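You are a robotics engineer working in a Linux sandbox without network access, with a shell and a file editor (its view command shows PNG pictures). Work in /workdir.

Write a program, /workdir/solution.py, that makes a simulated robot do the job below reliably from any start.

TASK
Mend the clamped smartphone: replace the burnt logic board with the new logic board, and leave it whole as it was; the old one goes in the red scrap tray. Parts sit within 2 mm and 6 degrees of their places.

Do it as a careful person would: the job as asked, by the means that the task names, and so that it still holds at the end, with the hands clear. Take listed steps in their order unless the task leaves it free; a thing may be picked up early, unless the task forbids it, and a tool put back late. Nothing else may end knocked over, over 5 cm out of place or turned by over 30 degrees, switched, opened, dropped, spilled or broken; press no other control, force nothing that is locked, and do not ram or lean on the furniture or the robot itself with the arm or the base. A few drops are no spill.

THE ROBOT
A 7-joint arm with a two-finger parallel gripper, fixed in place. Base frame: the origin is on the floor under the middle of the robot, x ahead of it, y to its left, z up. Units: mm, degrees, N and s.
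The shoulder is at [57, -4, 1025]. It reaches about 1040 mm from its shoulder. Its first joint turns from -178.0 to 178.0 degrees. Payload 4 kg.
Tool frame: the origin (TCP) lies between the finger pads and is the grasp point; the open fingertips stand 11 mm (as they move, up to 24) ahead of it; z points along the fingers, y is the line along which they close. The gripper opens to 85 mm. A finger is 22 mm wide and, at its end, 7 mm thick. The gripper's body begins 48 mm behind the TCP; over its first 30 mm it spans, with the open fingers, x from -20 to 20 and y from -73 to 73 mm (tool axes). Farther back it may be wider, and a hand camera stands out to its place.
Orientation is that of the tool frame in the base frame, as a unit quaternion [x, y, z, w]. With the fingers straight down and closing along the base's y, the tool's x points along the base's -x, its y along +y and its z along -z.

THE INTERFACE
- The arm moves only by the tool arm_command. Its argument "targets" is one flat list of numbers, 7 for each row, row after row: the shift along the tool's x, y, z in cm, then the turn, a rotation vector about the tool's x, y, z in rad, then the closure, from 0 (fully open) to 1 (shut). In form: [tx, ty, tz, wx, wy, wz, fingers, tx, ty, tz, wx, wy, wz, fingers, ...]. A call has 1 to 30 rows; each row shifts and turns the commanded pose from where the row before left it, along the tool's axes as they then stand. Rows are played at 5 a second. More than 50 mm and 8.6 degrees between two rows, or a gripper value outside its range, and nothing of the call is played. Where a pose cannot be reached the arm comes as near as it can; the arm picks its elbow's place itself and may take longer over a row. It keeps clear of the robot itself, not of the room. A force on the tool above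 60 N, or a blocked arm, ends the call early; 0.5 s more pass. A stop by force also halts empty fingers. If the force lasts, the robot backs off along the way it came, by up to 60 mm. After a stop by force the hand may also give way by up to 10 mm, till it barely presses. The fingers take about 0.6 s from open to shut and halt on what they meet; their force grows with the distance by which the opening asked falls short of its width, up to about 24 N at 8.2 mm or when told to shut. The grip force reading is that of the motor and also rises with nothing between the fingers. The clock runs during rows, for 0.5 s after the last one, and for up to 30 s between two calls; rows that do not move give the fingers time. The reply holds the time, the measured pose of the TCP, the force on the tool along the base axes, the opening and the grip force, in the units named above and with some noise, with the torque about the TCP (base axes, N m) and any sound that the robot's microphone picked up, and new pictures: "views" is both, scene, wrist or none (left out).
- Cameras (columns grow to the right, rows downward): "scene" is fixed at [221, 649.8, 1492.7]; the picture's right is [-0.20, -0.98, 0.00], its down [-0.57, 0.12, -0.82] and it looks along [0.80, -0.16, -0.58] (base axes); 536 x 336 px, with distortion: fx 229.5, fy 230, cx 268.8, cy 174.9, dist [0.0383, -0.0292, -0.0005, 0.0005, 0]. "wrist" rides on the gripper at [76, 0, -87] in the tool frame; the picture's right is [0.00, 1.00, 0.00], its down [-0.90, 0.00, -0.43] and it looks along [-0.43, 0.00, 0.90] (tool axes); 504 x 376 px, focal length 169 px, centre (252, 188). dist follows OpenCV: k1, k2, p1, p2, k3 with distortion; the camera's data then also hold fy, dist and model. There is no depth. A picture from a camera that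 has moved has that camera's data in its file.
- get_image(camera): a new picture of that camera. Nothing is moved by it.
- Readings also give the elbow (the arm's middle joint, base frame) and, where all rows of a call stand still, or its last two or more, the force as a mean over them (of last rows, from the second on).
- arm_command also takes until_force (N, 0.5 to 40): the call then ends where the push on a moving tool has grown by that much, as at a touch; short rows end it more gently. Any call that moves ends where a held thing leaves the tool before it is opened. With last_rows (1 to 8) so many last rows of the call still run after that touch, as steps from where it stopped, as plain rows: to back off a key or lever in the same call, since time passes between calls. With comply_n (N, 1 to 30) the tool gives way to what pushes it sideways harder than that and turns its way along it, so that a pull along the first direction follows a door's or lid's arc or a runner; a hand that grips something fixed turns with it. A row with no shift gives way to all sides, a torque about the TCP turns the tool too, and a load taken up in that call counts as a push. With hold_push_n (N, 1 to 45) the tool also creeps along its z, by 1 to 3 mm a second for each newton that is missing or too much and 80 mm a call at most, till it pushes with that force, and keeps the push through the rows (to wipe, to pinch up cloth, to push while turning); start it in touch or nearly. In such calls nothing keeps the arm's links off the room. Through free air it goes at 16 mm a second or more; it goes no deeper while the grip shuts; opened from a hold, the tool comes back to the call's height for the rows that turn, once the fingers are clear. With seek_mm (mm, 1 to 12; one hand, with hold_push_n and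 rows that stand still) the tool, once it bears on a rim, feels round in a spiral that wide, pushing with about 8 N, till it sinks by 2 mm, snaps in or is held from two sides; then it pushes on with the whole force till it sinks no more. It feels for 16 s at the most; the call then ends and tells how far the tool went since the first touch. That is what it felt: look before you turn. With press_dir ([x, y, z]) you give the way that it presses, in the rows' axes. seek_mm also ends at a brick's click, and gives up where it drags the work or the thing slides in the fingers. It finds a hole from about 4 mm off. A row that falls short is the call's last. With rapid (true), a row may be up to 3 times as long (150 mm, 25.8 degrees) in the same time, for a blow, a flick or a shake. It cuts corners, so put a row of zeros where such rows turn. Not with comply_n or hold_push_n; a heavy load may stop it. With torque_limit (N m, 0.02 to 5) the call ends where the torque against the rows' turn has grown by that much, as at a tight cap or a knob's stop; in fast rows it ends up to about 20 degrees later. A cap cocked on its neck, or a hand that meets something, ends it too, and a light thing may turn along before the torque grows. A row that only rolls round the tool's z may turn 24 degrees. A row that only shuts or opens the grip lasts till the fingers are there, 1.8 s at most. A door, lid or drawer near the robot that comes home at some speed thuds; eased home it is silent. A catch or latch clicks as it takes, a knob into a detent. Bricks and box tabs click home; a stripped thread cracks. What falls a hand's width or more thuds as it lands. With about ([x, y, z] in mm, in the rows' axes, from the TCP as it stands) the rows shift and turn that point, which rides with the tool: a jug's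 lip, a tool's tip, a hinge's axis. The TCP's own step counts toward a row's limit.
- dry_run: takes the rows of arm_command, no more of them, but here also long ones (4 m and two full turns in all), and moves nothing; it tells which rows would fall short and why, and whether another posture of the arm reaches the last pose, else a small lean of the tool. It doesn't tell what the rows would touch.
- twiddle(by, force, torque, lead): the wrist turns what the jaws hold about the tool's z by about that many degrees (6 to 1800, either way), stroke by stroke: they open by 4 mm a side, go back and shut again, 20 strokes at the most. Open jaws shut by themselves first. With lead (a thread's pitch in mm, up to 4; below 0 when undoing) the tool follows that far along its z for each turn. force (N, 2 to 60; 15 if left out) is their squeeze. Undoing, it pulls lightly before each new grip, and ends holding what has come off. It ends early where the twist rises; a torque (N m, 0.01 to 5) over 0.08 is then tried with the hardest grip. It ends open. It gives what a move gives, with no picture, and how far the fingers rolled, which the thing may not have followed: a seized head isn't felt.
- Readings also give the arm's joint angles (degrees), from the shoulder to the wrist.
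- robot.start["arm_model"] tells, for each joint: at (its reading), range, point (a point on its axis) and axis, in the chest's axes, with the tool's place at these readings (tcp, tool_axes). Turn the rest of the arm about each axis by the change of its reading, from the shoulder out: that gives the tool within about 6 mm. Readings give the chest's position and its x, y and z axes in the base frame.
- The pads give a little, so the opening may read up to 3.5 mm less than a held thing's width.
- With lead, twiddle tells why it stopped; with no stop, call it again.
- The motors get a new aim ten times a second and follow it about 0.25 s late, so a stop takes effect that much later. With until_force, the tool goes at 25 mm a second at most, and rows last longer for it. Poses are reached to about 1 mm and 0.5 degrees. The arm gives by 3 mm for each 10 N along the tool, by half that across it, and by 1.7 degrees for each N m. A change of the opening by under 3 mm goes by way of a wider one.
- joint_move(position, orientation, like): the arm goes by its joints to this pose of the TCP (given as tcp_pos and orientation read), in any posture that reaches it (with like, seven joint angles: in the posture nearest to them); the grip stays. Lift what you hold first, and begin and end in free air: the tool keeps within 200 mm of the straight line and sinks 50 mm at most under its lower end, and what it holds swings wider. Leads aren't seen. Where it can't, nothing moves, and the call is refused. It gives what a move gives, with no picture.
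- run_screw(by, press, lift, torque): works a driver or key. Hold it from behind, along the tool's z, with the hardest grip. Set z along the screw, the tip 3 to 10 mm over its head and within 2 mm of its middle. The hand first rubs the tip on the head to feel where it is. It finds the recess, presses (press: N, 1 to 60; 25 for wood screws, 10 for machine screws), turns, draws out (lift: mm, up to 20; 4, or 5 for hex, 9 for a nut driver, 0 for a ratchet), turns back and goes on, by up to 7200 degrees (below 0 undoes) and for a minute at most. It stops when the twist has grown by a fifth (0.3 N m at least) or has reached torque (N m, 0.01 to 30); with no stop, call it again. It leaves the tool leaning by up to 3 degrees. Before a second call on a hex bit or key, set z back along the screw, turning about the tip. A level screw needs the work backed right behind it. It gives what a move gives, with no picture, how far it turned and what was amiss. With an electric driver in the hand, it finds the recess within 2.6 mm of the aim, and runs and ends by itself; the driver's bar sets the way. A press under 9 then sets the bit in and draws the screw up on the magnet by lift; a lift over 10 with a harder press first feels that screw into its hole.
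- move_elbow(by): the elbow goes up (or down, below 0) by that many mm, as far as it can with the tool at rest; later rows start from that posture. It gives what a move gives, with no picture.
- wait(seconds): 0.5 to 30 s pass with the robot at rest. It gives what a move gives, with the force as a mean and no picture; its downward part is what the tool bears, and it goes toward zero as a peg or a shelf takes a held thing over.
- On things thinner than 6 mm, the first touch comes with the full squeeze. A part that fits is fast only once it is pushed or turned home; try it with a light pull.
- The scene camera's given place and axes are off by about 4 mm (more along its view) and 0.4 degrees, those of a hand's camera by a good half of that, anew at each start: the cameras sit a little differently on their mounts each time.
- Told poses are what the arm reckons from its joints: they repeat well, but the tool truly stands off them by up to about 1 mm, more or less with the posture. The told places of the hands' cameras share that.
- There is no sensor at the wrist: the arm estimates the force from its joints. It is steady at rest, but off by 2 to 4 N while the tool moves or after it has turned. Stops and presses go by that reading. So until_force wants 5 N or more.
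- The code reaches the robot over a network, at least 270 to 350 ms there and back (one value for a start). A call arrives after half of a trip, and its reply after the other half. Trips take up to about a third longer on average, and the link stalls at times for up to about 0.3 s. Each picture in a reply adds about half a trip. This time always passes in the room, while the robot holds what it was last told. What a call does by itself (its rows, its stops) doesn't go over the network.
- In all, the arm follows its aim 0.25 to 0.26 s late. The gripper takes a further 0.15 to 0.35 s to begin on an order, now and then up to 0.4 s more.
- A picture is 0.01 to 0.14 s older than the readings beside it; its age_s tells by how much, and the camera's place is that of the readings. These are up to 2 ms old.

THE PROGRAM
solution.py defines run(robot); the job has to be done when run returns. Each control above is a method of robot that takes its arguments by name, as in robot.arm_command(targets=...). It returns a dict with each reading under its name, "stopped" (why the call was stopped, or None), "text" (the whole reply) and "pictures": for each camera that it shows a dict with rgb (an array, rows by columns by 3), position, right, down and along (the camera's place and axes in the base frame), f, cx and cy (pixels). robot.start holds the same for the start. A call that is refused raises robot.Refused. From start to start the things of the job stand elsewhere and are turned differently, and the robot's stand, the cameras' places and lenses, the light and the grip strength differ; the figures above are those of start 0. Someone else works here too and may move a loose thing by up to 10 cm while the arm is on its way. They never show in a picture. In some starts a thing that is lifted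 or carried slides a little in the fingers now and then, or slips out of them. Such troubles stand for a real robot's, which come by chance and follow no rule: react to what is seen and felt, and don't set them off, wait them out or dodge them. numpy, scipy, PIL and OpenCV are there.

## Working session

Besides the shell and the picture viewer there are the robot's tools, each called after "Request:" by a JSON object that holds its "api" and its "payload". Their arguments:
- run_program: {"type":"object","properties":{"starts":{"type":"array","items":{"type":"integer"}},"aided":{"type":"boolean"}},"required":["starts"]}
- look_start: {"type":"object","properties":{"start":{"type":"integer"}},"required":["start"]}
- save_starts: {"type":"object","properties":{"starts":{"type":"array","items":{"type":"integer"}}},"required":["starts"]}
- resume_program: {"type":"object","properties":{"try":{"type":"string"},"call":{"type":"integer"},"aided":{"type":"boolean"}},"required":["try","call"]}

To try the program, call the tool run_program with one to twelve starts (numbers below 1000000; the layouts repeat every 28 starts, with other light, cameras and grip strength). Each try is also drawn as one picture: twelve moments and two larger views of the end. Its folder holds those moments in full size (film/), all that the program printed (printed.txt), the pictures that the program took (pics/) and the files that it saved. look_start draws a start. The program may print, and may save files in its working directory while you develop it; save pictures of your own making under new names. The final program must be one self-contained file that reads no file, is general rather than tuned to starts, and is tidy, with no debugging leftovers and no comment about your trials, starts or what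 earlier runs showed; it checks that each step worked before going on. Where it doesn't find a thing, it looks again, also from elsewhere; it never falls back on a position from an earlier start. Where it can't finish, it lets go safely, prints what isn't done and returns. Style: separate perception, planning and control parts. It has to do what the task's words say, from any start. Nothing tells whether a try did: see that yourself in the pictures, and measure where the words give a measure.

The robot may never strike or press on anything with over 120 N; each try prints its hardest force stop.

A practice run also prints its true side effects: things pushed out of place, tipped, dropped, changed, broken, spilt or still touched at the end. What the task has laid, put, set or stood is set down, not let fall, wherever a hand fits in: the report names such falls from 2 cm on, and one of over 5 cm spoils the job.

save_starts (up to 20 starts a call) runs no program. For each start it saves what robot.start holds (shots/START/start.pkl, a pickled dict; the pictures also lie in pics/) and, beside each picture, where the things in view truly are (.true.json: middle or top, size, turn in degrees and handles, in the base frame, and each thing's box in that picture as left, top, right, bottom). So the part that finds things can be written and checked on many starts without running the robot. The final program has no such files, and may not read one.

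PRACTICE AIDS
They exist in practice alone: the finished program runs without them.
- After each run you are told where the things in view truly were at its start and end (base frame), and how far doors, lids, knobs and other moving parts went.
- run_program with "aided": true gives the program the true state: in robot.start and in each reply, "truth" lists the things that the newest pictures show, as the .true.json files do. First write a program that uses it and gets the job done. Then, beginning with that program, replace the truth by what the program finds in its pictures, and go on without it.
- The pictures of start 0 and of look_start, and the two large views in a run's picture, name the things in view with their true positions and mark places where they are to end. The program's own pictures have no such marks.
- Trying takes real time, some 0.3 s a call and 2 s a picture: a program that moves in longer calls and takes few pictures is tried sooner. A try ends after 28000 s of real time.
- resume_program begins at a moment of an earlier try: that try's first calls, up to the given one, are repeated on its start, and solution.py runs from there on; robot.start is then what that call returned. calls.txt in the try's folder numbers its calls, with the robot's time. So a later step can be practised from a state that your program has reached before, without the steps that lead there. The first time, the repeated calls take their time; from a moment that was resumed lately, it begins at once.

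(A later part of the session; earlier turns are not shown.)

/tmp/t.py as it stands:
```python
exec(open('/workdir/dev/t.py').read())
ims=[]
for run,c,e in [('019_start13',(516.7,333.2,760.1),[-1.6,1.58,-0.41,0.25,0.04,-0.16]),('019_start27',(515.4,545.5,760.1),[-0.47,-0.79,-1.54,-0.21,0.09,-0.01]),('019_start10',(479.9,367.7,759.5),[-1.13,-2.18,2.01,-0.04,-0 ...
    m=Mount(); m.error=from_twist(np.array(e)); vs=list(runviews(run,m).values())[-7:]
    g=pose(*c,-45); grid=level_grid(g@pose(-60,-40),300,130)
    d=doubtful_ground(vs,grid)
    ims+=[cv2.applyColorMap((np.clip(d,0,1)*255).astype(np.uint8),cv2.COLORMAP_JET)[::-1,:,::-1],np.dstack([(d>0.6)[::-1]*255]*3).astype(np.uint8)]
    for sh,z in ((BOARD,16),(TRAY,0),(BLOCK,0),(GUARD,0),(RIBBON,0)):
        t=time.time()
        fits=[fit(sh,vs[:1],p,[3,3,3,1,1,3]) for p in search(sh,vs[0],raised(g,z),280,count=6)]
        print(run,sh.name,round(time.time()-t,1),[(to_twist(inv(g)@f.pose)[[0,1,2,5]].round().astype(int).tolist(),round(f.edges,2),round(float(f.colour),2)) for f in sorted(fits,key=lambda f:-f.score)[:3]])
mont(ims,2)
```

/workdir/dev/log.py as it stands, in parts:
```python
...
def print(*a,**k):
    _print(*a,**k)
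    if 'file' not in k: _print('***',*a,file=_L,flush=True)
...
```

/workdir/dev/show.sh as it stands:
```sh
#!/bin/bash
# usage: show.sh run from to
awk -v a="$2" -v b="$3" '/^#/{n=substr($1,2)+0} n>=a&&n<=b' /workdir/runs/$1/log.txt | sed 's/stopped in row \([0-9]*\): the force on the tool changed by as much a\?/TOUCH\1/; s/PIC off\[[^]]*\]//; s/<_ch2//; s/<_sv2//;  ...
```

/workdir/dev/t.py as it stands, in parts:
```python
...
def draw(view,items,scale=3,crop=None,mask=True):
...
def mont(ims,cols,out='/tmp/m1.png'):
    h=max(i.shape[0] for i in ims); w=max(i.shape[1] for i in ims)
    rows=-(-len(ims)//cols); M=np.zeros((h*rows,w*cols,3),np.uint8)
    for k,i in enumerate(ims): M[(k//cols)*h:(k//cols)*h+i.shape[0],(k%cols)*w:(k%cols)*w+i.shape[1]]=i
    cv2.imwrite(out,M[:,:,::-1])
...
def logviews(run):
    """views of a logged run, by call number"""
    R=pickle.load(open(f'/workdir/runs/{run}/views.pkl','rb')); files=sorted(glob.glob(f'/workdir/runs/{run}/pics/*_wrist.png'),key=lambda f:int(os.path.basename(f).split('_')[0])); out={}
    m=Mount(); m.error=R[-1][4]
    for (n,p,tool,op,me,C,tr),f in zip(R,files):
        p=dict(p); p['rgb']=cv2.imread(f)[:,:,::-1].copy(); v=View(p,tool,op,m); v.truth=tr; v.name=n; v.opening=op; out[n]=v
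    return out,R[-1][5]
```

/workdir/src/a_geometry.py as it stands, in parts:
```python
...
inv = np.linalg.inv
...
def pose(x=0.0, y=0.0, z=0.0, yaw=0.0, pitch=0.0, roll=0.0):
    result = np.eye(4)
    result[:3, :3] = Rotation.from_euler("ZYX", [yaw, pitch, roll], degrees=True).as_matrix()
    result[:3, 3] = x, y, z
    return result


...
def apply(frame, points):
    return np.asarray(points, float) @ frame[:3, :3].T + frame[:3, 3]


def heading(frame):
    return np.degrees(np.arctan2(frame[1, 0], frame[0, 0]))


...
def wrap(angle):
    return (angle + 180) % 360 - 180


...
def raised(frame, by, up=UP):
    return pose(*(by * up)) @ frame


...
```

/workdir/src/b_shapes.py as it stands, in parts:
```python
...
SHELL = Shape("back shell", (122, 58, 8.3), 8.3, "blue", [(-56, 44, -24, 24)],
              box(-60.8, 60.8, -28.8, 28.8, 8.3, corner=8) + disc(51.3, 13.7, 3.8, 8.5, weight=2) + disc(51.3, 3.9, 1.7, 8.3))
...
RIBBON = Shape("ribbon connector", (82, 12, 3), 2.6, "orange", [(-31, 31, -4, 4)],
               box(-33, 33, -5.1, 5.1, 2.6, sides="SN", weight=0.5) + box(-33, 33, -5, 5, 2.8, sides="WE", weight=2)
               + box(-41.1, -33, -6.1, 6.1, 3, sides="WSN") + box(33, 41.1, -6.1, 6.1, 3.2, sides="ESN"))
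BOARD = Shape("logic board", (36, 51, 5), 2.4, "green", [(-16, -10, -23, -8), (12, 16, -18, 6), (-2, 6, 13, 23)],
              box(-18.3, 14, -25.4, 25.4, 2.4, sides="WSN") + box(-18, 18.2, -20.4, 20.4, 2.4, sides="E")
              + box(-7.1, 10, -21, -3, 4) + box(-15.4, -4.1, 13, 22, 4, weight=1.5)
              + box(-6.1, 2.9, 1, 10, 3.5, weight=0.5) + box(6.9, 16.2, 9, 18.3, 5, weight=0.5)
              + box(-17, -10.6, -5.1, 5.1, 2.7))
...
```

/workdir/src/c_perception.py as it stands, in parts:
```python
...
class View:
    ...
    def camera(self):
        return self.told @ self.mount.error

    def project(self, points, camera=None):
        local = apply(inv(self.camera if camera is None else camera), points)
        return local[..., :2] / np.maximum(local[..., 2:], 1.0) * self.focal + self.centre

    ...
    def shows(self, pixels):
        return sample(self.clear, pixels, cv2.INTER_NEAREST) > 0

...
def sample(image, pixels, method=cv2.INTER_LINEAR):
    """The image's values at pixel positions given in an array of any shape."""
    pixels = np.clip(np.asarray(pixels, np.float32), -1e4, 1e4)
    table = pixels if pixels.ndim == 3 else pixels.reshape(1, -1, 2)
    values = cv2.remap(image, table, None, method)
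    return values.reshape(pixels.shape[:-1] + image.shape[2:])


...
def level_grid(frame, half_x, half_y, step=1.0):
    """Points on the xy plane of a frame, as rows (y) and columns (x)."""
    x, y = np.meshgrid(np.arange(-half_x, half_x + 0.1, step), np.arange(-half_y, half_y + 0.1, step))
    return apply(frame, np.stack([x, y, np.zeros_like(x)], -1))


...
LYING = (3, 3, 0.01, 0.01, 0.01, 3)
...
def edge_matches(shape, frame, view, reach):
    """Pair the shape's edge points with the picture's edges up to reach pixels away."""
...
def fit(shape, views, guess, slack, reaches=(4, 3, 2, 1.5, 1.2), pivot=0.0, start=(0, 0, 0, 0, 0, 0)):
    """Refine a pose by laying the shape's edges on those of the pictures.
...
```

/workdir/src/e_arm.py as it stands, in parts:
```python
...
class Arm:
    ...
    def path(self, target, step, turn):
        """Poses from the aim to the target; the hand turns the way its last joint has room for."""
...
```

```bash
cd /workdir && dev/show.sh 026_start12 84 87 | cut -c1-200; grep -A0 '^#\(87\|129\|141\|192\) ' runs/026_start12/log.txt | sed 's/.*TRUE/TRUE/'; grep -n "left the tool" -r runs/026_start12/calls.txt | head -3; dev/show.sh 026_start12 142 146 | cut -c1-150; dev/show.sh 026_start12 184 194 | cut -c1-170; cat > /tmp/a.py <<'E'
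exec(open('/workdir/dev/t.py').read())
V,C=logviews('026_start15')
v=V[78]; f=fit(BOARD,[v],C@pose(39,0,19.5),LYING)
ims=[draw(v,[(BOARD,f.pose)],5,520)]
for n in (80,81): ims.append(draw(V[n],[(BOARD,f.pose)],6,520))
V,C=logviews('026_start12')
ims.append(draw(V[145],[(BOARD,C@pose(39.9,0.4,19.7))],6,520)); ims.append(draw(V[147],[(BOARD,C@pose(39.9,0.4,19.7))],5,520))
print([ (t['name'],apply(inv(C),t['centre']),t['tilt']) for t in V[147].truth if 'new' in t['name']])
n=max(V); ims.append(draw(V[n],[(BOARD,C@pose(39.9,0.4,19.7))],5,520)); print([ (t['name'],apply(inv(C),t['centre']),t['tilt']) for t in V[n].truth if 'new' in t['name']])
mont(ims,3)
E
python3 /tmp/a.py
```

```text
#84 t170.8 feel_down<reach_for tip[43 0] low18.7 y-180 p-15.4 w57.2 F[-1 0 1] TOUCH11 
#85 t172.6 feel_down<reach_for tip[42.9 0 ] low18.7 y-180 p-15.0 w57.2 F[-3 -2 5] 
#86 t173.8 ease<reach_for tip[42.9 -0.1] low18.8 y-180 p-15.2 w56.7 F[-1 -1 0] 
#87 t175.0 set_opening<pick tip[41.6 0.3] low19.5 y-180 p-15.1 w50.8 F[-1 0 1] stopped in row 1: the held thing left the tool; the commande 
*** burnt logic board: it slipped out of the fingers
#87 t175.0 set_opening<pick tip[41.6  0.3] low19.5 y-180 p-15.1 w50.8 F[-1  0  1] stopped in row 1: the held thing left the tool; the commande  PIC off[ 0.4 -1.2 -0. ]
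--
TRUE[-38.4   1.   -9.8] -1 tilt0/0
--
TRUE[ -0.2   0.4 -14.6] -0 tilt0/0
--
#192 t374.5 set_opening<pick tip[32.4 -4.3] low21.3 y-179 p8.6 w42.9 F[-1 -1  1] stopped in row 4: the held thing left the tool; the commande  PIC off[ 0.5 -1.2 -0.2]
#142 t280.3 rise<recover tip[42.9 -0.5] low54.9 y180 p-14.7 w42.4 F[-1 0 -1] 
#143 t281.5 rise<look_for tip[42.8 -0.5] low70.7 y180 p-14.7 w42.4 F[-1 0 -1] 
#144 t285.8 look_from<look_for tip[34 -117.6] low73.9 y87 p25.0 w85.3 F[-1 0 0] 
 fit board look_for<find_again n1 [39.6 -0.5 20.4 -0.1 -1.9 -0.5] d[-0.1 -12 20.4 -0.1 -1.9 -0.5] e0.75 c0.85 s1.00
 fit board look_for<find_again n1 [39.7 -2.6 24.6 -2.5 -1.6 -0.1] d[0 -7.1 12.6 -2.5 -1.6 -0.2] e0.83 c0.86 s1.00
 fit board look_for<find_again n1 [39.8 -2.7 25.7 -0.1 -6.3 0.2] d[0 -1.2 1.7 -0.1 -6.3 0.1] e0.80 c0.86 s1.00
#145 t291.8 look_from<look_for tip[5.6 1 ] low81.4 y177 p-0.0 w85.3 F[-1 0 0] 
 fit board look_for<find_again n2 [39.9 0.4 19.7 3.1 -3.3 0.7] d[0.1 3.3 -4.7 5.6 -1.6 0.7] e0.78 c0.80 s1.00
 fit board look_for<find_again n2 [39.9 0.3 19.5 1.4 -3 0 ] d[-0.5 3 -6.2 1.5 3.3 -0.3] e0.77 c0.81 s1.00
 fit board look_for<find_again n2 [39.9 0.5 19.8 3.6 -3.2 0.8] d[0.2 1 -0.6 3.7 -1.3 1.2] e0.77 c0.80 s1.00
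 grip new logic board [39.9 0.4 19.7 3.1 -3.3 0.7] (0, 1.25, -12, 0) overlap 0.3
#146 t293.8 sight<transfer tip[45.8 -0.3] low46.6 y-180 p-15.1 w58.3 F[-3 0 -2] 
#184 t360.8 feel_down<reach_for tip[39.5 8.2] low25.0 y90 p15.2 w45.6 F[-2 -1 4] 
*** new logic board: the fingers landed on something
#185 t362.1 rise<recover tip[40.2 8.4] low52.0 y90 p15.2 w45.1 F[-1 2 -1] 
 grip new logic board [40 0.4 19.7 3.2 -3.2 -0.7] (0, 1.25, 12, 0) overlap -0.0
#186 t365.9 sight<transfer tip[31.3 -0.4] low41.6 y180 p9.1 w58.3 F[-1 2 0] 
 fit board sight<transfer n1 [40.1 0.8 19.8 3.1 -3.2 0.1] d[0 0.4 0 0 0 0.8] e0.79 c0.83 s1.00
#187 t367.5 home_in<reach_for tip[31.6 0.5] low25.9 y-179 p9.1 w58.3 F[0 2 0] 
#188 t368.6 home_in<reach_for tip[31.9 0.6] low26.2 y-179 p9.0 w58.3 F[0 2 0] 
#189 t369.6 home_in<reach_for tip[32.5 0.8] low27.3 y-180 p8.6 w58.3 F[1 3 -1] 
#190 t370.6 home_in<reach_for tip[32.3 0.4] low25.9 y-180 p8.6 w58.3 F[0 2 0] 
#191 t372.2 feel_down<reach_for tip[32.9 -0.1] low22.4 y-180 p8.6 w58.3 F[0 0 0] 
#192 t374.5 set_opening<pick tip[32.4 -4.3] low21.3 y-179 p8.6 w42.9 F[-1 -1 1] stopped in row 4: the held thing left the tool; the commande 
*** new logic board: it slipped out of the fingers
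#193 t376.1 rise<recover tip[31.9 -3.2] low54.7 y-179 p8.6 w42.4 F[0 0 -2] 
 grip new logic board [40.1 0.8 19.8 3.1 -3.2 0.1] (0, 0.75, 22, -90) overlap 0.6
#194 t380.1 sight<transfer tip[38.4 6.4] low40.4 y92 p25.4 w45.6 F[0 -1 0] 
 fit board sight<transfer n1 [40 0.5 19.7 3.1 -3.2 0.2] d[-0.1 -0.3 0 0 0 0.2] e0.77 c0.75 s1.00
[('new logic board', array([39.49, -0.14, 22.81]), 0)]
[('new logic board', array([39.49, -0.14, 22.81]), 0)]
```

View /tmp/m1.png

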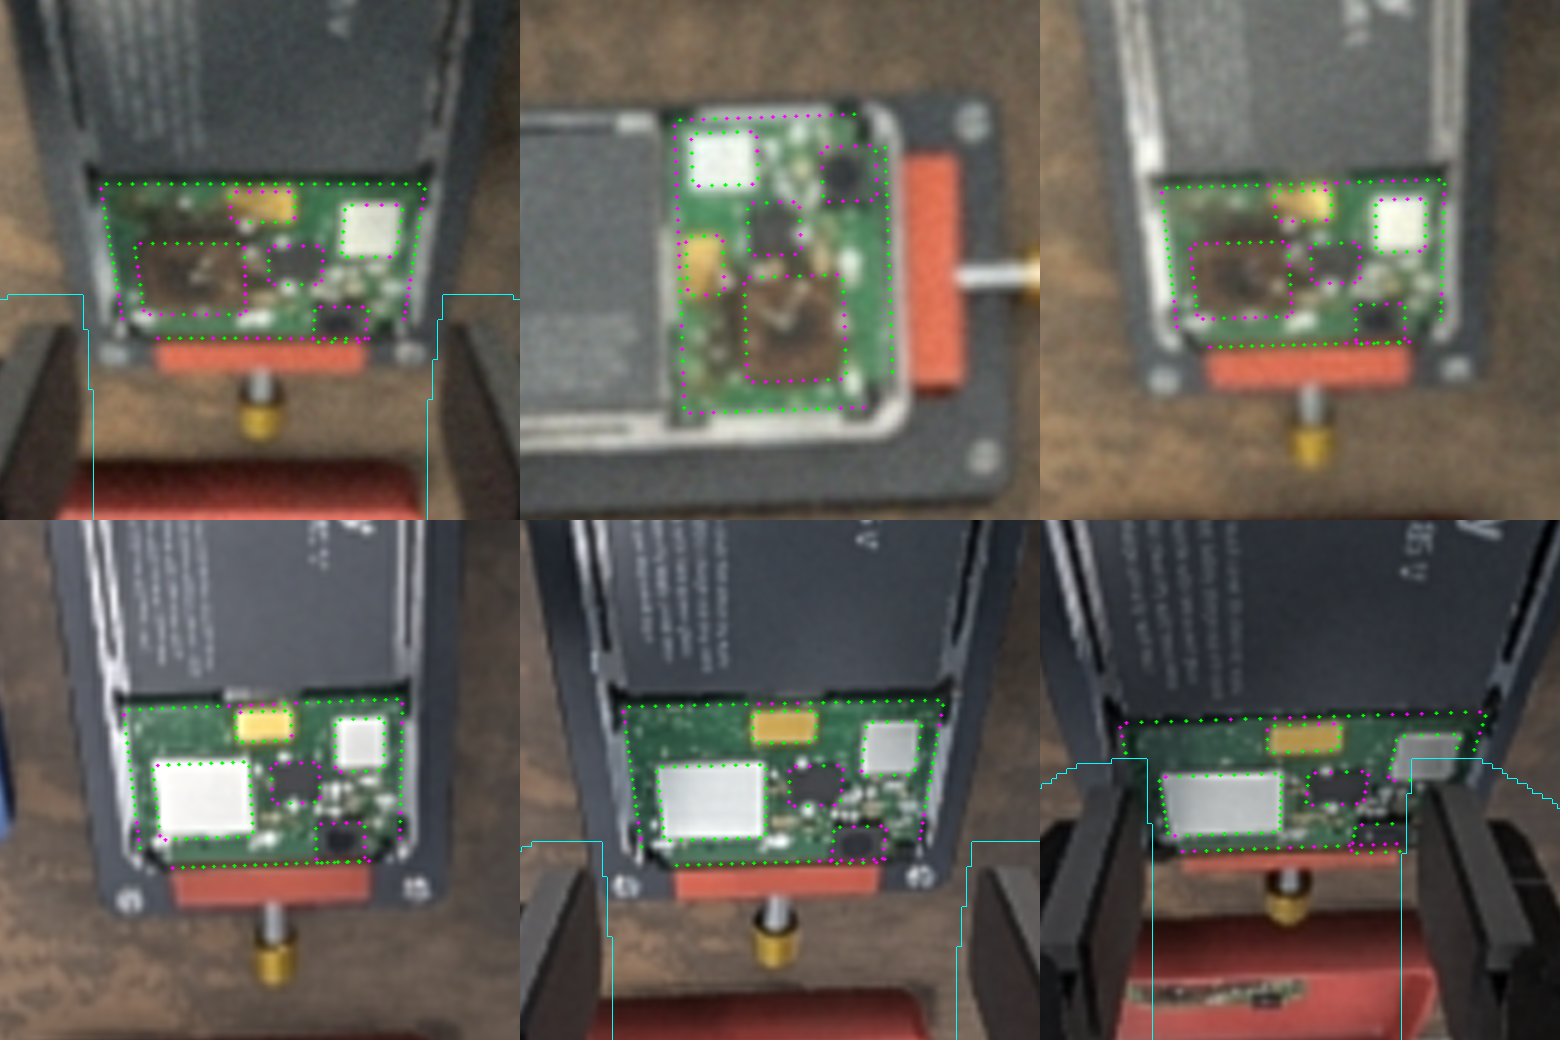

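```bash
cd /workdir && cat > dev/data.py <<'E'
"""dataset of (view, thing, pose) from aided runs"""
exec(open('/workdir/dev/t.py').read())
NAMES={'back shell':'SHELL','board guard':'GUARD','ribbon connector':'RIBBON','burnt logic board':'BURNT','new logic board':'BOARD','red scrap tray':'TRAY'}
def shape_of(n): return globals().get(NAMES[n],BOARD)
def runs(*pats): return [os.path.basename(d) for p in pats for d in sorted(glob.glob(f'/workdir/runs/{p}*')) if os.path.exists(d+'/views.pkl')]
def lines(run): return {int(l.split()[0][1:]):l for l in open(f'/workdir/runs/{run}/log.txt') if l.startswith('#')}
def truepose(t,C):
    s=shape_of(t['name']); c=t['centre']
    return pose(c[0],c[1],c[2]-s.size[2]/2-760+C[2,3],t['yaw'])
def samples(run,kinds=('sight<','let_go<','look_from<look_for','set_opening<pick')):
    V,C=logviews(run); L=lines(run)
    for n,v in V.items():
        kind=[k for k in kinds if k in L[n]]
        if not kind: continue
        T={t['name']:t for t in v.truth or [] if t['name'] in NAMES and 'centre' in t and t['name']!='red scrap tray'}
        for name,t in T.items():
            if t.get('tilt',0)>1: continue
            p=truepose(t,C); rel=apply(inv(C),p[:3,3])
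            covered=any(o is not t and np.hypot(*(np.array(o['centre'][:2])-t['centre'][:2]))<60 and o['centre'][2]>t['centre'][2]+0.5 for o in T.values())
            if covered: continue
            if kind[0]!='look_from<look_for' and np.linalg.norm(p[:2,3]-apply(v.tool,[0,0,22])[:2])>50: continue
            if np.linalg.norm(p[:3,3]-v.camera[:3,3])>260: continue
            yield run,n,kind[0],name,v,p,rel
E
cat > /tmp/a.py <<'E'
exec(open('/workdir/dev/data.py').read())
import collections
H=collections.defaultdict(list); S=collections.defaultdict(list)
for r in runs('022','024','025_start3','025_start6','025_start7','026'):
    for run,n,kind,name,v,p,rel in samples(r):
        s=shape_of(name); f=fit(s,[v],p,(1.5,1.5,0.5,.01,.01,1.5))
        if f.seen<0.7: continue
        m=edge_matches(s,f.pose,v,1.5); H[name].append(np.where(m.visible,m.strength*(abs(m.offset)<0.9),np.nan)); S[name].append((f.edges,f.colour,run,n,kind))
for name in H:
    s=shape_of(name); h=np.nanmean(H[name],0); e=np.array([x[0] for x in S[name]])
    print(name,len(e),'pct',np.percentile(e,[0,2,10,50]), 'worst',[(round(x[0],2),round(x[1],2),x[2][4:],x[3]) for x in sorted(S[name])[:5]])
    # groups
    i=0; out=[]
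    while i<len(h):
        j=i+1
        circ=abs(s.normals[i]@s.normals[min(i+1,len(h)-1)]-0.866)<0.01
        if circ: j=i+12
        else:
            while j<len(h) and np.allclose(s.normals[j],s.normals[i]) and np.linalg.norm(s.points[j]-s.points[j-1])<3.5: j+=1
        out.append(f"{'O' if circ else 'WESN'[[(-1,0),(1,0),(0,-1),(0,1)].index(tuple(s.normals[i,:2].astype(int)))]}({s.points[i:j,0].mean():.0f},{s.points[i:j,1].mean():.0f}):{np.nanmean(h[i:j]):.2f}"); i=j
    print('   ',' '.join(out))
E
python3 /tmp/a.py 2>&1 | grep -v Warn; dev/show.sh 026_start13 118 150 | grep -v 'home_in\|in hand' | cut -c1-150 | head -40
```

```text
back shell 102 pct [0.83 0.86 0.89 0.96] worst [(np.float64(0.83), np.float32(0.98), 'start11', 225), (np.float64(0.84), np.float32(0.93), 'start15', 19), (np.float64(0.86), np.float32(0.95), 'start6', 207), (np.float64(0.86), np.float32(0.95), 'start6', 20), (np.float64(0.87), np.float32(0.98), 'start16', 200)]
    W(-61,0):0.99 E(61,0):0.96 S(-0,-29):0.97 N(-0,29):1.00 O(51,14):0.73 O(51,4):0.96
ribbon connector 154 pct [0.73 0.76 0.8  0.91] worst [(np.float64(0.73), np.float32(0.93), 'start22', 186), (np.float64(0.75), np.float32(0.99), 'start6', 72), (np.float64(0.75), np.float32(0.82), 'start4', 36), (np.float64(0.76), np.float32(0.98), 'start6', 141), (np.float64(0.77), np.float32(0.95), 'start2', 37)]
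    S(0,-5):0.92 N(0,5):0.94 W(-33,0):0.99 E(33,0):0.98 W(-41,0):0.89 S(-37,-6):0.62 N(-37,6):0.58 E(41,0):0.82 S(37,-6):0.81 N(37,6):0.82
board guard 158 pct [0.8  0.84 0.88 0.94] worst [(np.float64(0.8), np.float32(0.81), 'start15', 80), (np.float64(0.82), np.float32(1.0), 'start6', 214), (np.float64(0.83), np.float32(0.99), 'start6', 35), (np.float64(0.84), np.float32(0.7), 'start15', 82), (np.float64(0.85), np.float32(1.0), 'start11', 108)]
    W(-18,0):0.93 E(18,0):0.82 S(0,-26):0.73 N(0,26):0.77 W(-10,-10):0.97 E(7,-10):0.97 S(-2,-19):0.97 N(-2,-2):0.96 O(12,13):0.97
burnt logic board 78 pct [0.57 0.6  0.63 0.76] worst [(np.float64(0.57), np.float32(0.54), 'start15', 82), (np.float64(0.6), np.float32(0.69), 'start11', 113), (np.float64(0.6), np.float32(0.61), 'start11', 117), (np.float64(0.61), np.float32(0.72), 'start15', 80), (np.float64(0.61), np.float32(0.56), 'start6', 86)]
    W(-18,0):0.90 S(-2,-25):0.81 N(-2,25):0.74 E(18,-0):0.80 W(-7,-12):0.81 E(10,-12):0.70 S(1,-21):0.57 N(1,-3):0.36 W(-15,18):0.97 E(-4,18):0.93 S(-10,13):0.92 N(-10,22):0.87 W(-6,6):0.29 E(3,6):0.32 S(-2,1):0.33 N(-2,10):0.26 W(7,14):0.58 E(16,14):0.83 S(12,9):0.55 N(12,18):0.37 W(-17,0):0.50 E(-11,0):0.66 S(-14,-5):0.63 N(-14,5):0.92
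new logic board 100 pct [0.66 0.69 0.73 0.83] worst [(np.float64(0.66), np.float32(0.6), 'start6', 102), (np.float64(0.68), np.float32(0.73), 'start6', 113), (np.float64(0.69), np.float32(0.7), 'start6', 100), (np.float64(0.69), np.float32(0.85), 'start12', 132), (np.float64(0.69), np.float32(0.72), 'start6', 139)]
    W(-18,0):0.79 S(-2,-25):0.78 N(-2,25):0.72 E(18,-0):0.83 W(-7,-12):0.96 E(10,-12):0.84 S(1,-21):0.95 N(1,-3):0.96 W(-15,18):0.98 E(-4,18):0.94 S(-10,13):0.91 N(-10,22):0.89 W(-6,6):0.39 E(3,6):0.45 S(-2,1):0.57 N(-2,10):0.36 W(7,14):0.56 E(16,14):0.74 S(12,9):0.60 N(12,18):0.48 W(-17,0):0.78 E(-11,0):0.96 S(-14,-5):0.90 N(-14,5):0.95
#119 t235.0 feel_down<push_home tip[40.7 -0.3] low22.9 y-180 p-15.1 w50.8 F[0 0 2] TOUCH7 
#120 t236.6 feel_down<push_home tip[40.7 -0.1] low22.7 y-180 p-15.0 w50.8 F[-1 -1 6] 
#121 t238.0 ease<push_home tip[40.7 -0.1] low22.9 y-180 p-15.1 w50.8 F[0 0 1] TRUE[-0.8 0.3 2.2] 1 tilt0/0
 fit board follow<check_hold n1 [38.5 0.1 23.2 -0.1 0 0.2] d[0.1 0.2 0 0 0.1 0 ] e0.93 c0.67 s0.97
#122 t239.5 install<transfer tip[42.3 0.8] low25.7 y-180 p-15.1 w50.8 F[-1 0 0] TRUE[-1.1 -0.5 2.4] 1 tilt0/0
 fit board follow<check_hold n1 [40 0.8 26 0 -0.1 0.3] d[0 0 0 0 0 0.1] e0.86 c0.67 s0.99
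#127 t246.1 feel_down<push_home tip[41.9 0.1] low22.4 y-179 p-14.6 w50.8 F[0 0 1] TOUCH7 
#128 t247.7 feel_down<push_home tip[41.9 0.2] low22.2 y-179 p-14.5 w50.8 F[-1 -2 6] 
#129 t249.1 ease<push_home tip[41.9 0.1] low22.4 y-179 p-14.6 w50.8 F[0 0 1] TRUE[-1.3 -0.5 1.8] 0 tilt1/0
 fit board follow<check_hold n1 [39.6 0 22.7 0.1 0.6 0.7] d[0.1 -0.1 0 0 0.2 0 ] e0.94 c0.65 s0.97
#130 t250.5 install<transfer tip[40.8 0.8] low26.5 y-180 p-15.0 w50.8 F[0 -1 -1] TRUE[-0.9 -0.5 1.6] 1 tilt0/0
 fit board follow<check_hold n1 [38.6 0.8 26.8 0 -0.1 0.2] d[0.2 0 0 0 0 0 ] e0.90 c0.68 s0.97
#135 t257.1 feel_down<push_home tip[40.6 -0.3] low22.9 y-179 p-15.1 w50.8 F[0 0 1] TOUCH7 
#136 t258.7 feel_down<push_home tip[40.6 -0.1] low22.8 y-179 p-15.1 w50.8 F[-1 -1 6] 
#137 t260.3 ease<push_home tip[40.6 0 ] low22.9 y-179 p-15.1 w50.8 F[0 0 1] TRUE[-1.4 -0.4 1.2] 0 tilt0/0
 fit board follow<check_hold n1 [38.1 0 23.1 0 0 0.7] d[-0.2 0 -0.1 0 0.2 0 ] e0.93 c0.65 s0.99
#138 t261.7 install<transfer tip[42.1 0.9] low26.0 y-180 p-15.2 w50.8 F[0 0 -1] TRUE[-1.5 0.1 2.1] 1 tilt0/0
 fit board follow<check_hold n1 [39.4 0.9 26.3 -0.1 -0.2 0.3] d[-0.3 0 -0.1 0 0 0.1] e0.89 c0.68 s0.99
#143 t268.9 feel_down<push_home tip[42.4 0.3] low19.7 y-180 p-15.0 w50.8 F[0 0 3] TOUCH10 
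#144 t270.6 feel_down<push_home tip[42.4 0.4] low19.6 y-180 p-15.0 w50.8 F[-1 0 7] 
#145 t272.0 ease<push_home tip[42.4 0.3] low19.7 y-180 p-15.0 w50.8 F[1 0 3] TRUE[-1.1 -0.1 1.4] 1 tilt0/0
 fit board follow<check_hold n1 [40.3 0.4 20.1 -0.2 0 0.2] d[0.3 0 0.1 0 0 0 ] e0.95 c0.66 s0.97
#146 t273.2 ease<let_go tip[42.4 0.3] low19.7 y-180 p-15.0 w50.8 F[0 0 2] 
#147 t275.0 set_opening<let_go tip[42.1 0.3] low20.7 y-180 p-15.0 w56.1 F[1 1 2] 
#148 t276.4 let_go<install tip[42.3 0 ] low28.8 y-180 p-15.0 w56.1 F[0 0 0] 
#149 t277.9 let_go<install tip[42.1 0.8] low42.7 y-180 p-15.0 w56.1 F[-1 0 0] 
 fit board let_go<install n1 [39.8 0.5 19.5 0 0 -0.3] d[-0.2 0.1 0 0 0 -0.5] e0.82 c0.69 s1.00
*** done: fit the new logic board
 grip ribbon connector [-12.6 -64.6 0 0 0 0 ] (36.5, -0.2, -12, 0.0) overlap 0.2
#150 t279.1 rise<sight tip[41.9 0.6] low44.9 y-180 p-15.0 w56.1 F[0 0 0] 
```

```bash
cd /workdir && dev/show.sh 026_start11 222 230 | cut -c1-150;  dev/show.sh 026_start10 170 178 | grep -v look_for\<find| cut -c1-150; cat > /tmp/a.py <<'E'
exec(open('/workdir/dev/data.py').read())
import collections
H=collections.defaultdict(list)
for r in runs('022','024','025_start3','025_start6','025_start7','026'):
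    for run,n,kind,name,v,p,rel in samples(r,('sight<','let_go<')):
        s=shape_of(name); f=fit(s,[v],p,(1.5,1.5,0.5,.01,.01,1.5))
        if f.seen<0.99: continue
        g=level_grid(raised(f.pose,s.face+(1.0 if s is BOARD else 0)),s.size[0]/2+3,s.size[1]/2+3,0.125 if s is not SHELL else 0.25)
        H[name].append(sample(v.rgb,v.project(g),cv2.INTER_CUBIC).astype(np.float32)[::-1])
ims=[np.mean(H[k],0).astype(np.uint8) for k in ('new logic board','burnt logic board','board guard')]
mont(ims,3)
pickle.dump(H,open('/tmp/H.pkl','wb'))
# ribbon plugs
R=np.array(H['ribbon connector']).mean(-1); 
def patch(x0,x1): return R[:,int((6+3-3)*8):int((6+3+3)*8),int((44+x0)*8):int((44+x1)*8)].mean((1,2))
a,b=patch(-39.5,-34.5),patch(34.5,39.5); print('light/dark',np.sort(b/a).round(1)); 
mid=R[:,int(5.5*8):int(12.5*8),20*8:70*8]; print('stripes',np.sort((np.log(mid+5).std(1)).mean(1)).round(3))
E
python3 /tmp/a.py 2>&1 | grep -v Warn
```

```text
#222 t423.2 ease<let_go tip[0.6 -0.7] low19.1 y-180 p0.2 w57.9 F[0 0 1] 
#223 t425.1 set_opening<let_go tip[0.6 -0.7] low21.5 y-180 p0.2 w67.8 F[0 0 1] 
#224 t426.5 let_go<install tip[0.2 -1 ] low30.3 y-180 p0.2 w67.8 F[0 0 -1] 
#225 t427.9 let_go<install tip[0.4 -1.1] low44.3 y-180 p0.2 w67.8 F[0 -1 0] 
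 fit shell let_go<install n1 [-0.1 0.6 18.1 0 0 0.4] d[-0.1 0.6 0 0 0 0.2] e0.56 c0.98 s1.00
#226 t429.3 rise<look_for tip[0.3 -1.1] low69.8 y-180 p0.3 w67.8 F[-1 0 0] 
#227 t433.1 look_from<look_for tip[2 -117.3] low73.7 y91 p25.0 w85.1 F[0 3 0] 
 fit shell look_for<find_again n1 [4 7.8 8.1 2.8 0 0.4] d[-1 -3.1 8.1 2.8 -0.1 -1.1] e0.80 c1.00 s1.00
 fit shell look_for<find_again n1 [-6.7 10.7 2.9 6.3 -0.6 0.1] d[1.3 -1.2 2.9 6.4 -0.5 1.3] e0.71 c1.00 s1.00
 fit shell look_for<find_again n1 [1.6 2.3 15.7 4.4 0.2 0.5] d[-0.4 -2.6 3.7 4.4 0.1 -1 ] e0.80 c1.00 s1.00
 fit shell look_for<find_again n1 [-9.3 3.2 13.9 5.6 -0.6 0.1] d[0.6 -1.7 1.9 5.6 -0.6 -1.4] e0.66 c0.96 s1.00
 fit shell look_for<find_again n1 [15.1 2.5 15.6 4.4 0.2 0.5] d[-0.8 -2.5 3.6 4.4 0.2 1.7] e0.61 c0.99 s1.00
 fit shell look_for<find_again n1 [0 -0.6 20.9 0.7 0.3 0.5] d[1 1.4 -3.1 0.7 0.2 -0.9] e0.89 c1.00 s1.00
 fit shell look_for<find_again n1 [11.7 -2.8 25 -1.9 0 0.4] d[0.6 -0.8 1.1 -1.9 0 1.6] e0.62 c0.99 s1.00
#228 t442.3 look_from<look_for tip[-34.2 -1.2] low81.3 y-179 p0.0 w85.1 F[0 0 0] 
 fit shell look_for<find_again n2 [-0.2 0.3 19.5 1.5 -0.4 0.1] d[-0.2 0.9 -1.4 0.8 -0.6 -0.4] e0.88 c1.00 s1.00
 fit shell look_for<find_again n2 [-0.2 0.3 19.5 1.5 -0.4 0.1] d[-1.9 -1.7 3.9 -2.9 -0.6 -0.4] e0.88 c1.00 s1.00
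 fit shell look_for<find_again n2 [-0.2 0.3 19.4 1.5 -0.4 0.1] d[-4.2 -6.9 11.6 -1.2 -0.4 -0.3] e0.88 c1.00 s1.00
 fit shell look_for<find_again n2 [-7.6 0.6 18.7 2.1 -1.5 -0.4] d[1.7 -2.2 5 -3.5 -0.9 -0.4] e0.63 c0.97 s1.00
*** done: fit the back shell
#229 t444.6 withdraw<run tip[-34.4 -1.3] low191.5 y-179 p0.0 w85.1 F[0 0 0] 
#230 t446.1 set_opening<withdraw tip[-34.2 -1.3] low191.4 y-179 p0.0 w85.1 F[0 0 1] 
#170 t319.7 sight<transfer tip[-180.2 -40.9] low24.0 y180 p0.2 w68.0 F[-1 2 -1] 
 fit shell sight<transfer n1 [-179.1 -43.8 0 0 0 -0.7] d[1.5 -2.1 0 0 0 -0.5] e0.05 c0.40 s1.00
#171 t321.5 rise<look_for tip[-179.6 -41.5] low70.4 y180 p0.1 w68.0 F[0 1 0] 
#172 t325.1 look_from<look_for tip[-148.9 -154.4] low74.0 y105 p25.0 w84.8 F[2 0 -2] 
#173 t333.4 look_from<look_for tip[-213.3 -50.7] low81.2 y-164 p-0.1 w84.8 F[-1 1 -2] 
 grip back shell [-237.8 -59.3 0 0 0 -0.4] (0, 1.5, 0, 0.0) overlap -1.5
#174 t335.9 sight<transfer tip[-236.9 -58.5] low47.2 y180 p-0.1 w68.0 F[-1 1 -1] 
#175 t337.4 sight<transfer tip[-237.5 -59.1] low24.0 y180 p-0.1 w68.0 F[0 1 -1] 
 fit shell sight<transfer n1 [-237.7 -59.8 0 0 0 -0.4] d[0.1 -0.5 0 0 0 -0.1] e1.00 c0.85 s1.00
#176 t338.8 home_in<reach_for tip[-236.8 -59.1] low9.6 y180 p-0.1 w68.0 F[-1 2 0] 
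#177 t339.9 home_in<reach_for tip[-237.5 -59.9] low10.0 y180 p-0.1 w68.0 F[-1 1 1] 
#178 t344.0 feel_down<reach_for tip[-237.5 -59.9] low0.0 y180 p-0.1 w68.0 F[0 -1 0] TOUCH16 
light/dark [0.8 0.8 0.8 0.8 0.9 0.9 0.9 0.9 0.9 0.9 0.9 0.9 1.3 1.4 1.4 1.4 1.4 1.5 1.5 1.5 1.5 1.5 1.5 1.6 1.6 1.6 1.6 1.6 1.6 1.6 1.6 1.6 1.6 1.6 1.6 1.6 1.6 1.6 1.6 1.6 1.6 1.6
 1.6 1.6 1.7 1.7 1.7 1.7 1.7 1.7 1.7 1.7 1.7 1.7 1.7 1.7 1.7 1.8 1.8 1.8 1.8 1.8 1.8 1.8 1.8 1.9 1.9 1.9 1.9 1.9 1.9 1.9 2.  2.  2.  2.  2.  2.  2.  2.  2.  2.1 2.1 2.1
 2.1 2.2 2.2 2.3 2.3 2.3 2.4 2.4 2.4 2.5]
stripes [0.04 0.05 0.06 0.06 0.06 0.06 0.06 0.06 0.06 0.06 0.06 0.06 0.06 0.06 0.07 0.08 0.08 0.08 0.08 0.08 0.09 0.09 0.09 0.09 0.09 0.09 0.1  0.1  0.1  0.1  0.1  0.1  0.1
 0.1  0.1  0.1  0.1  0.1  0.11 0.11 0.11 0.11 0.11 0.11 0.11 0.11 0.11 0.11 0.12 0.12 0.12 0.13 0.13 0.13 0.14 0.14 0.14 0.15 0.15 0.15 0.15 0.16 0.16 0.16 0.17 0.17
 0.17 0.17 0.17 0.17 0.17 0.17 0.18 0.18 0.18 0.19 0.19 0.19 0.2  0.21 0.21 0.22 0.22 0.22 0.22 0.23 0.23 0.23 0.24 0.24 0.26 0.26 0.27 0.27]
```

View /tmp/m1.png

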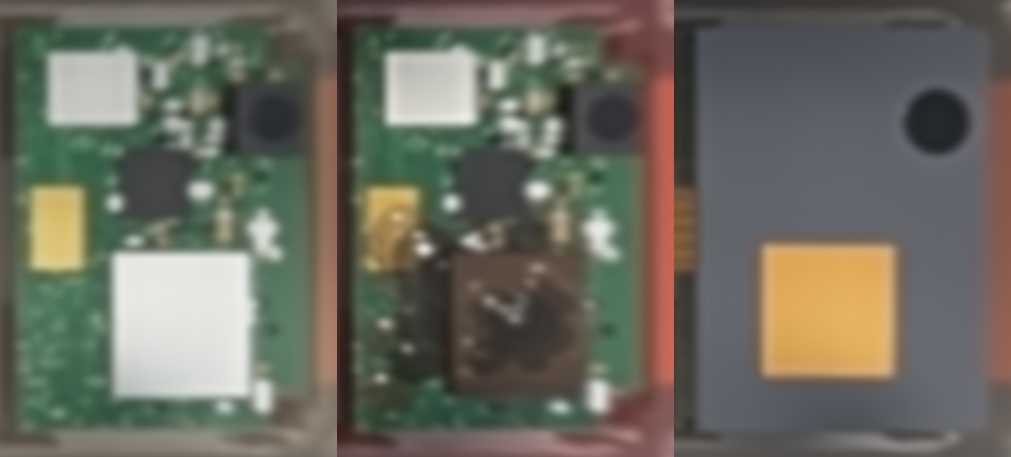

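```bash
cd /workdir && cat > /tmp/a.py <<'E'
exec(open('/workdir/dev/data.py').read())
def meas(v,fr):
    def pat(x0,x1,y=3): 
        px=v.project(level_grid(fr@pose((x0+x1)/2,0,3),(x1-x0)/2,y,0.5)); return sample(v.rgb,px).astype(float) if v.shows(px).mean()>0.9 else None
    a,b,m=pat(-39,-35),pat(35,39),pat(-25,25,3.5)
    if a is None or b is None or m is None: return None
    return b.mean()/a.mean(), np.log(m.mean(-1)+5).std(0).mean(), a.mean()/m.mean(), b.mean()/m.mean()
out={'top near':[],'top far':[],'back near':[],'back far':[]}
for r in runs('022','024','025','026'):
    V,C=logviews(r); L=lines(r)
    for n,v in V.items():
        T={t['name']:t for t in v.truth or [] if t['name'] in NAMES and 'centre' in t}
        t=T.get('ribbon connector')
        if not t or 1<t['tilt']<179 or t['centre'][2]>763: continue
        p=truepose(t,C)
        if abs(wrap(heading(p)+45))>90: p=p@pose(yaw=180)
        d=np.linalg.norm(p[:3,3]-v.camera[:3,3])
        if d>300: continue
        f=fit(RIBBON,[v],p,(1.5,1.5,0.5,.01,.01,1.5))
        if f.edges<0.6 or f.colour<0.2: continue
        m=meas(v,f.pose)
        if m: out[('top' if t['tilt']<2 else 'back')+(' near' if d<150 else ' far')].append((*m,d,r,n))
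for k,o in out.items():
    a=np.array([x[:4] for x in o]); print(k,len(o)); 
    if len(o): print(np.percentile(a,[0,3,10,50,90,100],axis=0).T.round(2)); print([(round(x[0],2),int(x[4]),x[5][4:],x[6]) for x in sorted(o)[:6]])
E
python3 /tmp/a.py 2>&1 | grep -v Warn | sed 's/np.float64//g'
```

```text
top near 112
[[1.35 1.53 1.76 2.04 2.41 2.64]
 [0.02 0.02 0.04 0.07 0.15 0.22]
 [0.57 0.6  0.63 0.7  0.79 0.97]
 [1.16 1.23 1.28 1.44 1.6  1.78]]
[((1.35), 122, 'start6', 124), ((1.37), 136, 'start3', 82), ((1.43), 105, 'start6', 149), ((1.52), 122, 'start6', 141), ((1.56), 124, 'start6', 75), ((1.65), 108, 'start17', 133)]
top far 48
[[1.81 1.84 1.96 2.66 3.6  3.86]
 [0.01 0.02 0.02 0.04 0.09 0.13]
 [0.37 0.38 0.43 0.53 0.71 0.74]
 [1.29 1.3  1.33 1.45 1.58 1.67]]
[((1.81), 151, 'start3', 77), ((1.84), 153, 'start3', 153), ((1.84), 155, 'start27', 92), ((1.91), 151, 'start3', 114), ((1.95), 152, 'start3', 134), ((1.96), 159, 'start7', 94)]
back near 22
[[0.24 0.39 0.49 0.54 0.6  0.65]
 [0.02 0.02 0.02 0.04 0.05 0.05]
 [0.65 0.65 0.66 0.71 0.76 1.09]
 [0.26 0.3  0.33 0.38 0.45 0.45]]
[((0.24), 136, 'start27', 74), ((0.48), 109, 'start27', 494), ((0.49), 109, 'start27', 154), ((0.5), 109, 'start27', 863), ((0.5), 110, 'start27', 954), ((0.5), 110, 'start27', 334)]
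back far 2
[[0.62 0.62 0.64 0.73 0.81 0.84]
 [0.01 0.01 0.01 0.01 0.01 0.01]
 [0.42 0.43 0.44 0.53 0.61 0.63]
 [0.35 0.36 0.36 0.37 0.38 0.39]]
[((0.62), 200, 'start27', 78), ((0.84), 222, 'start27', 77)]
```

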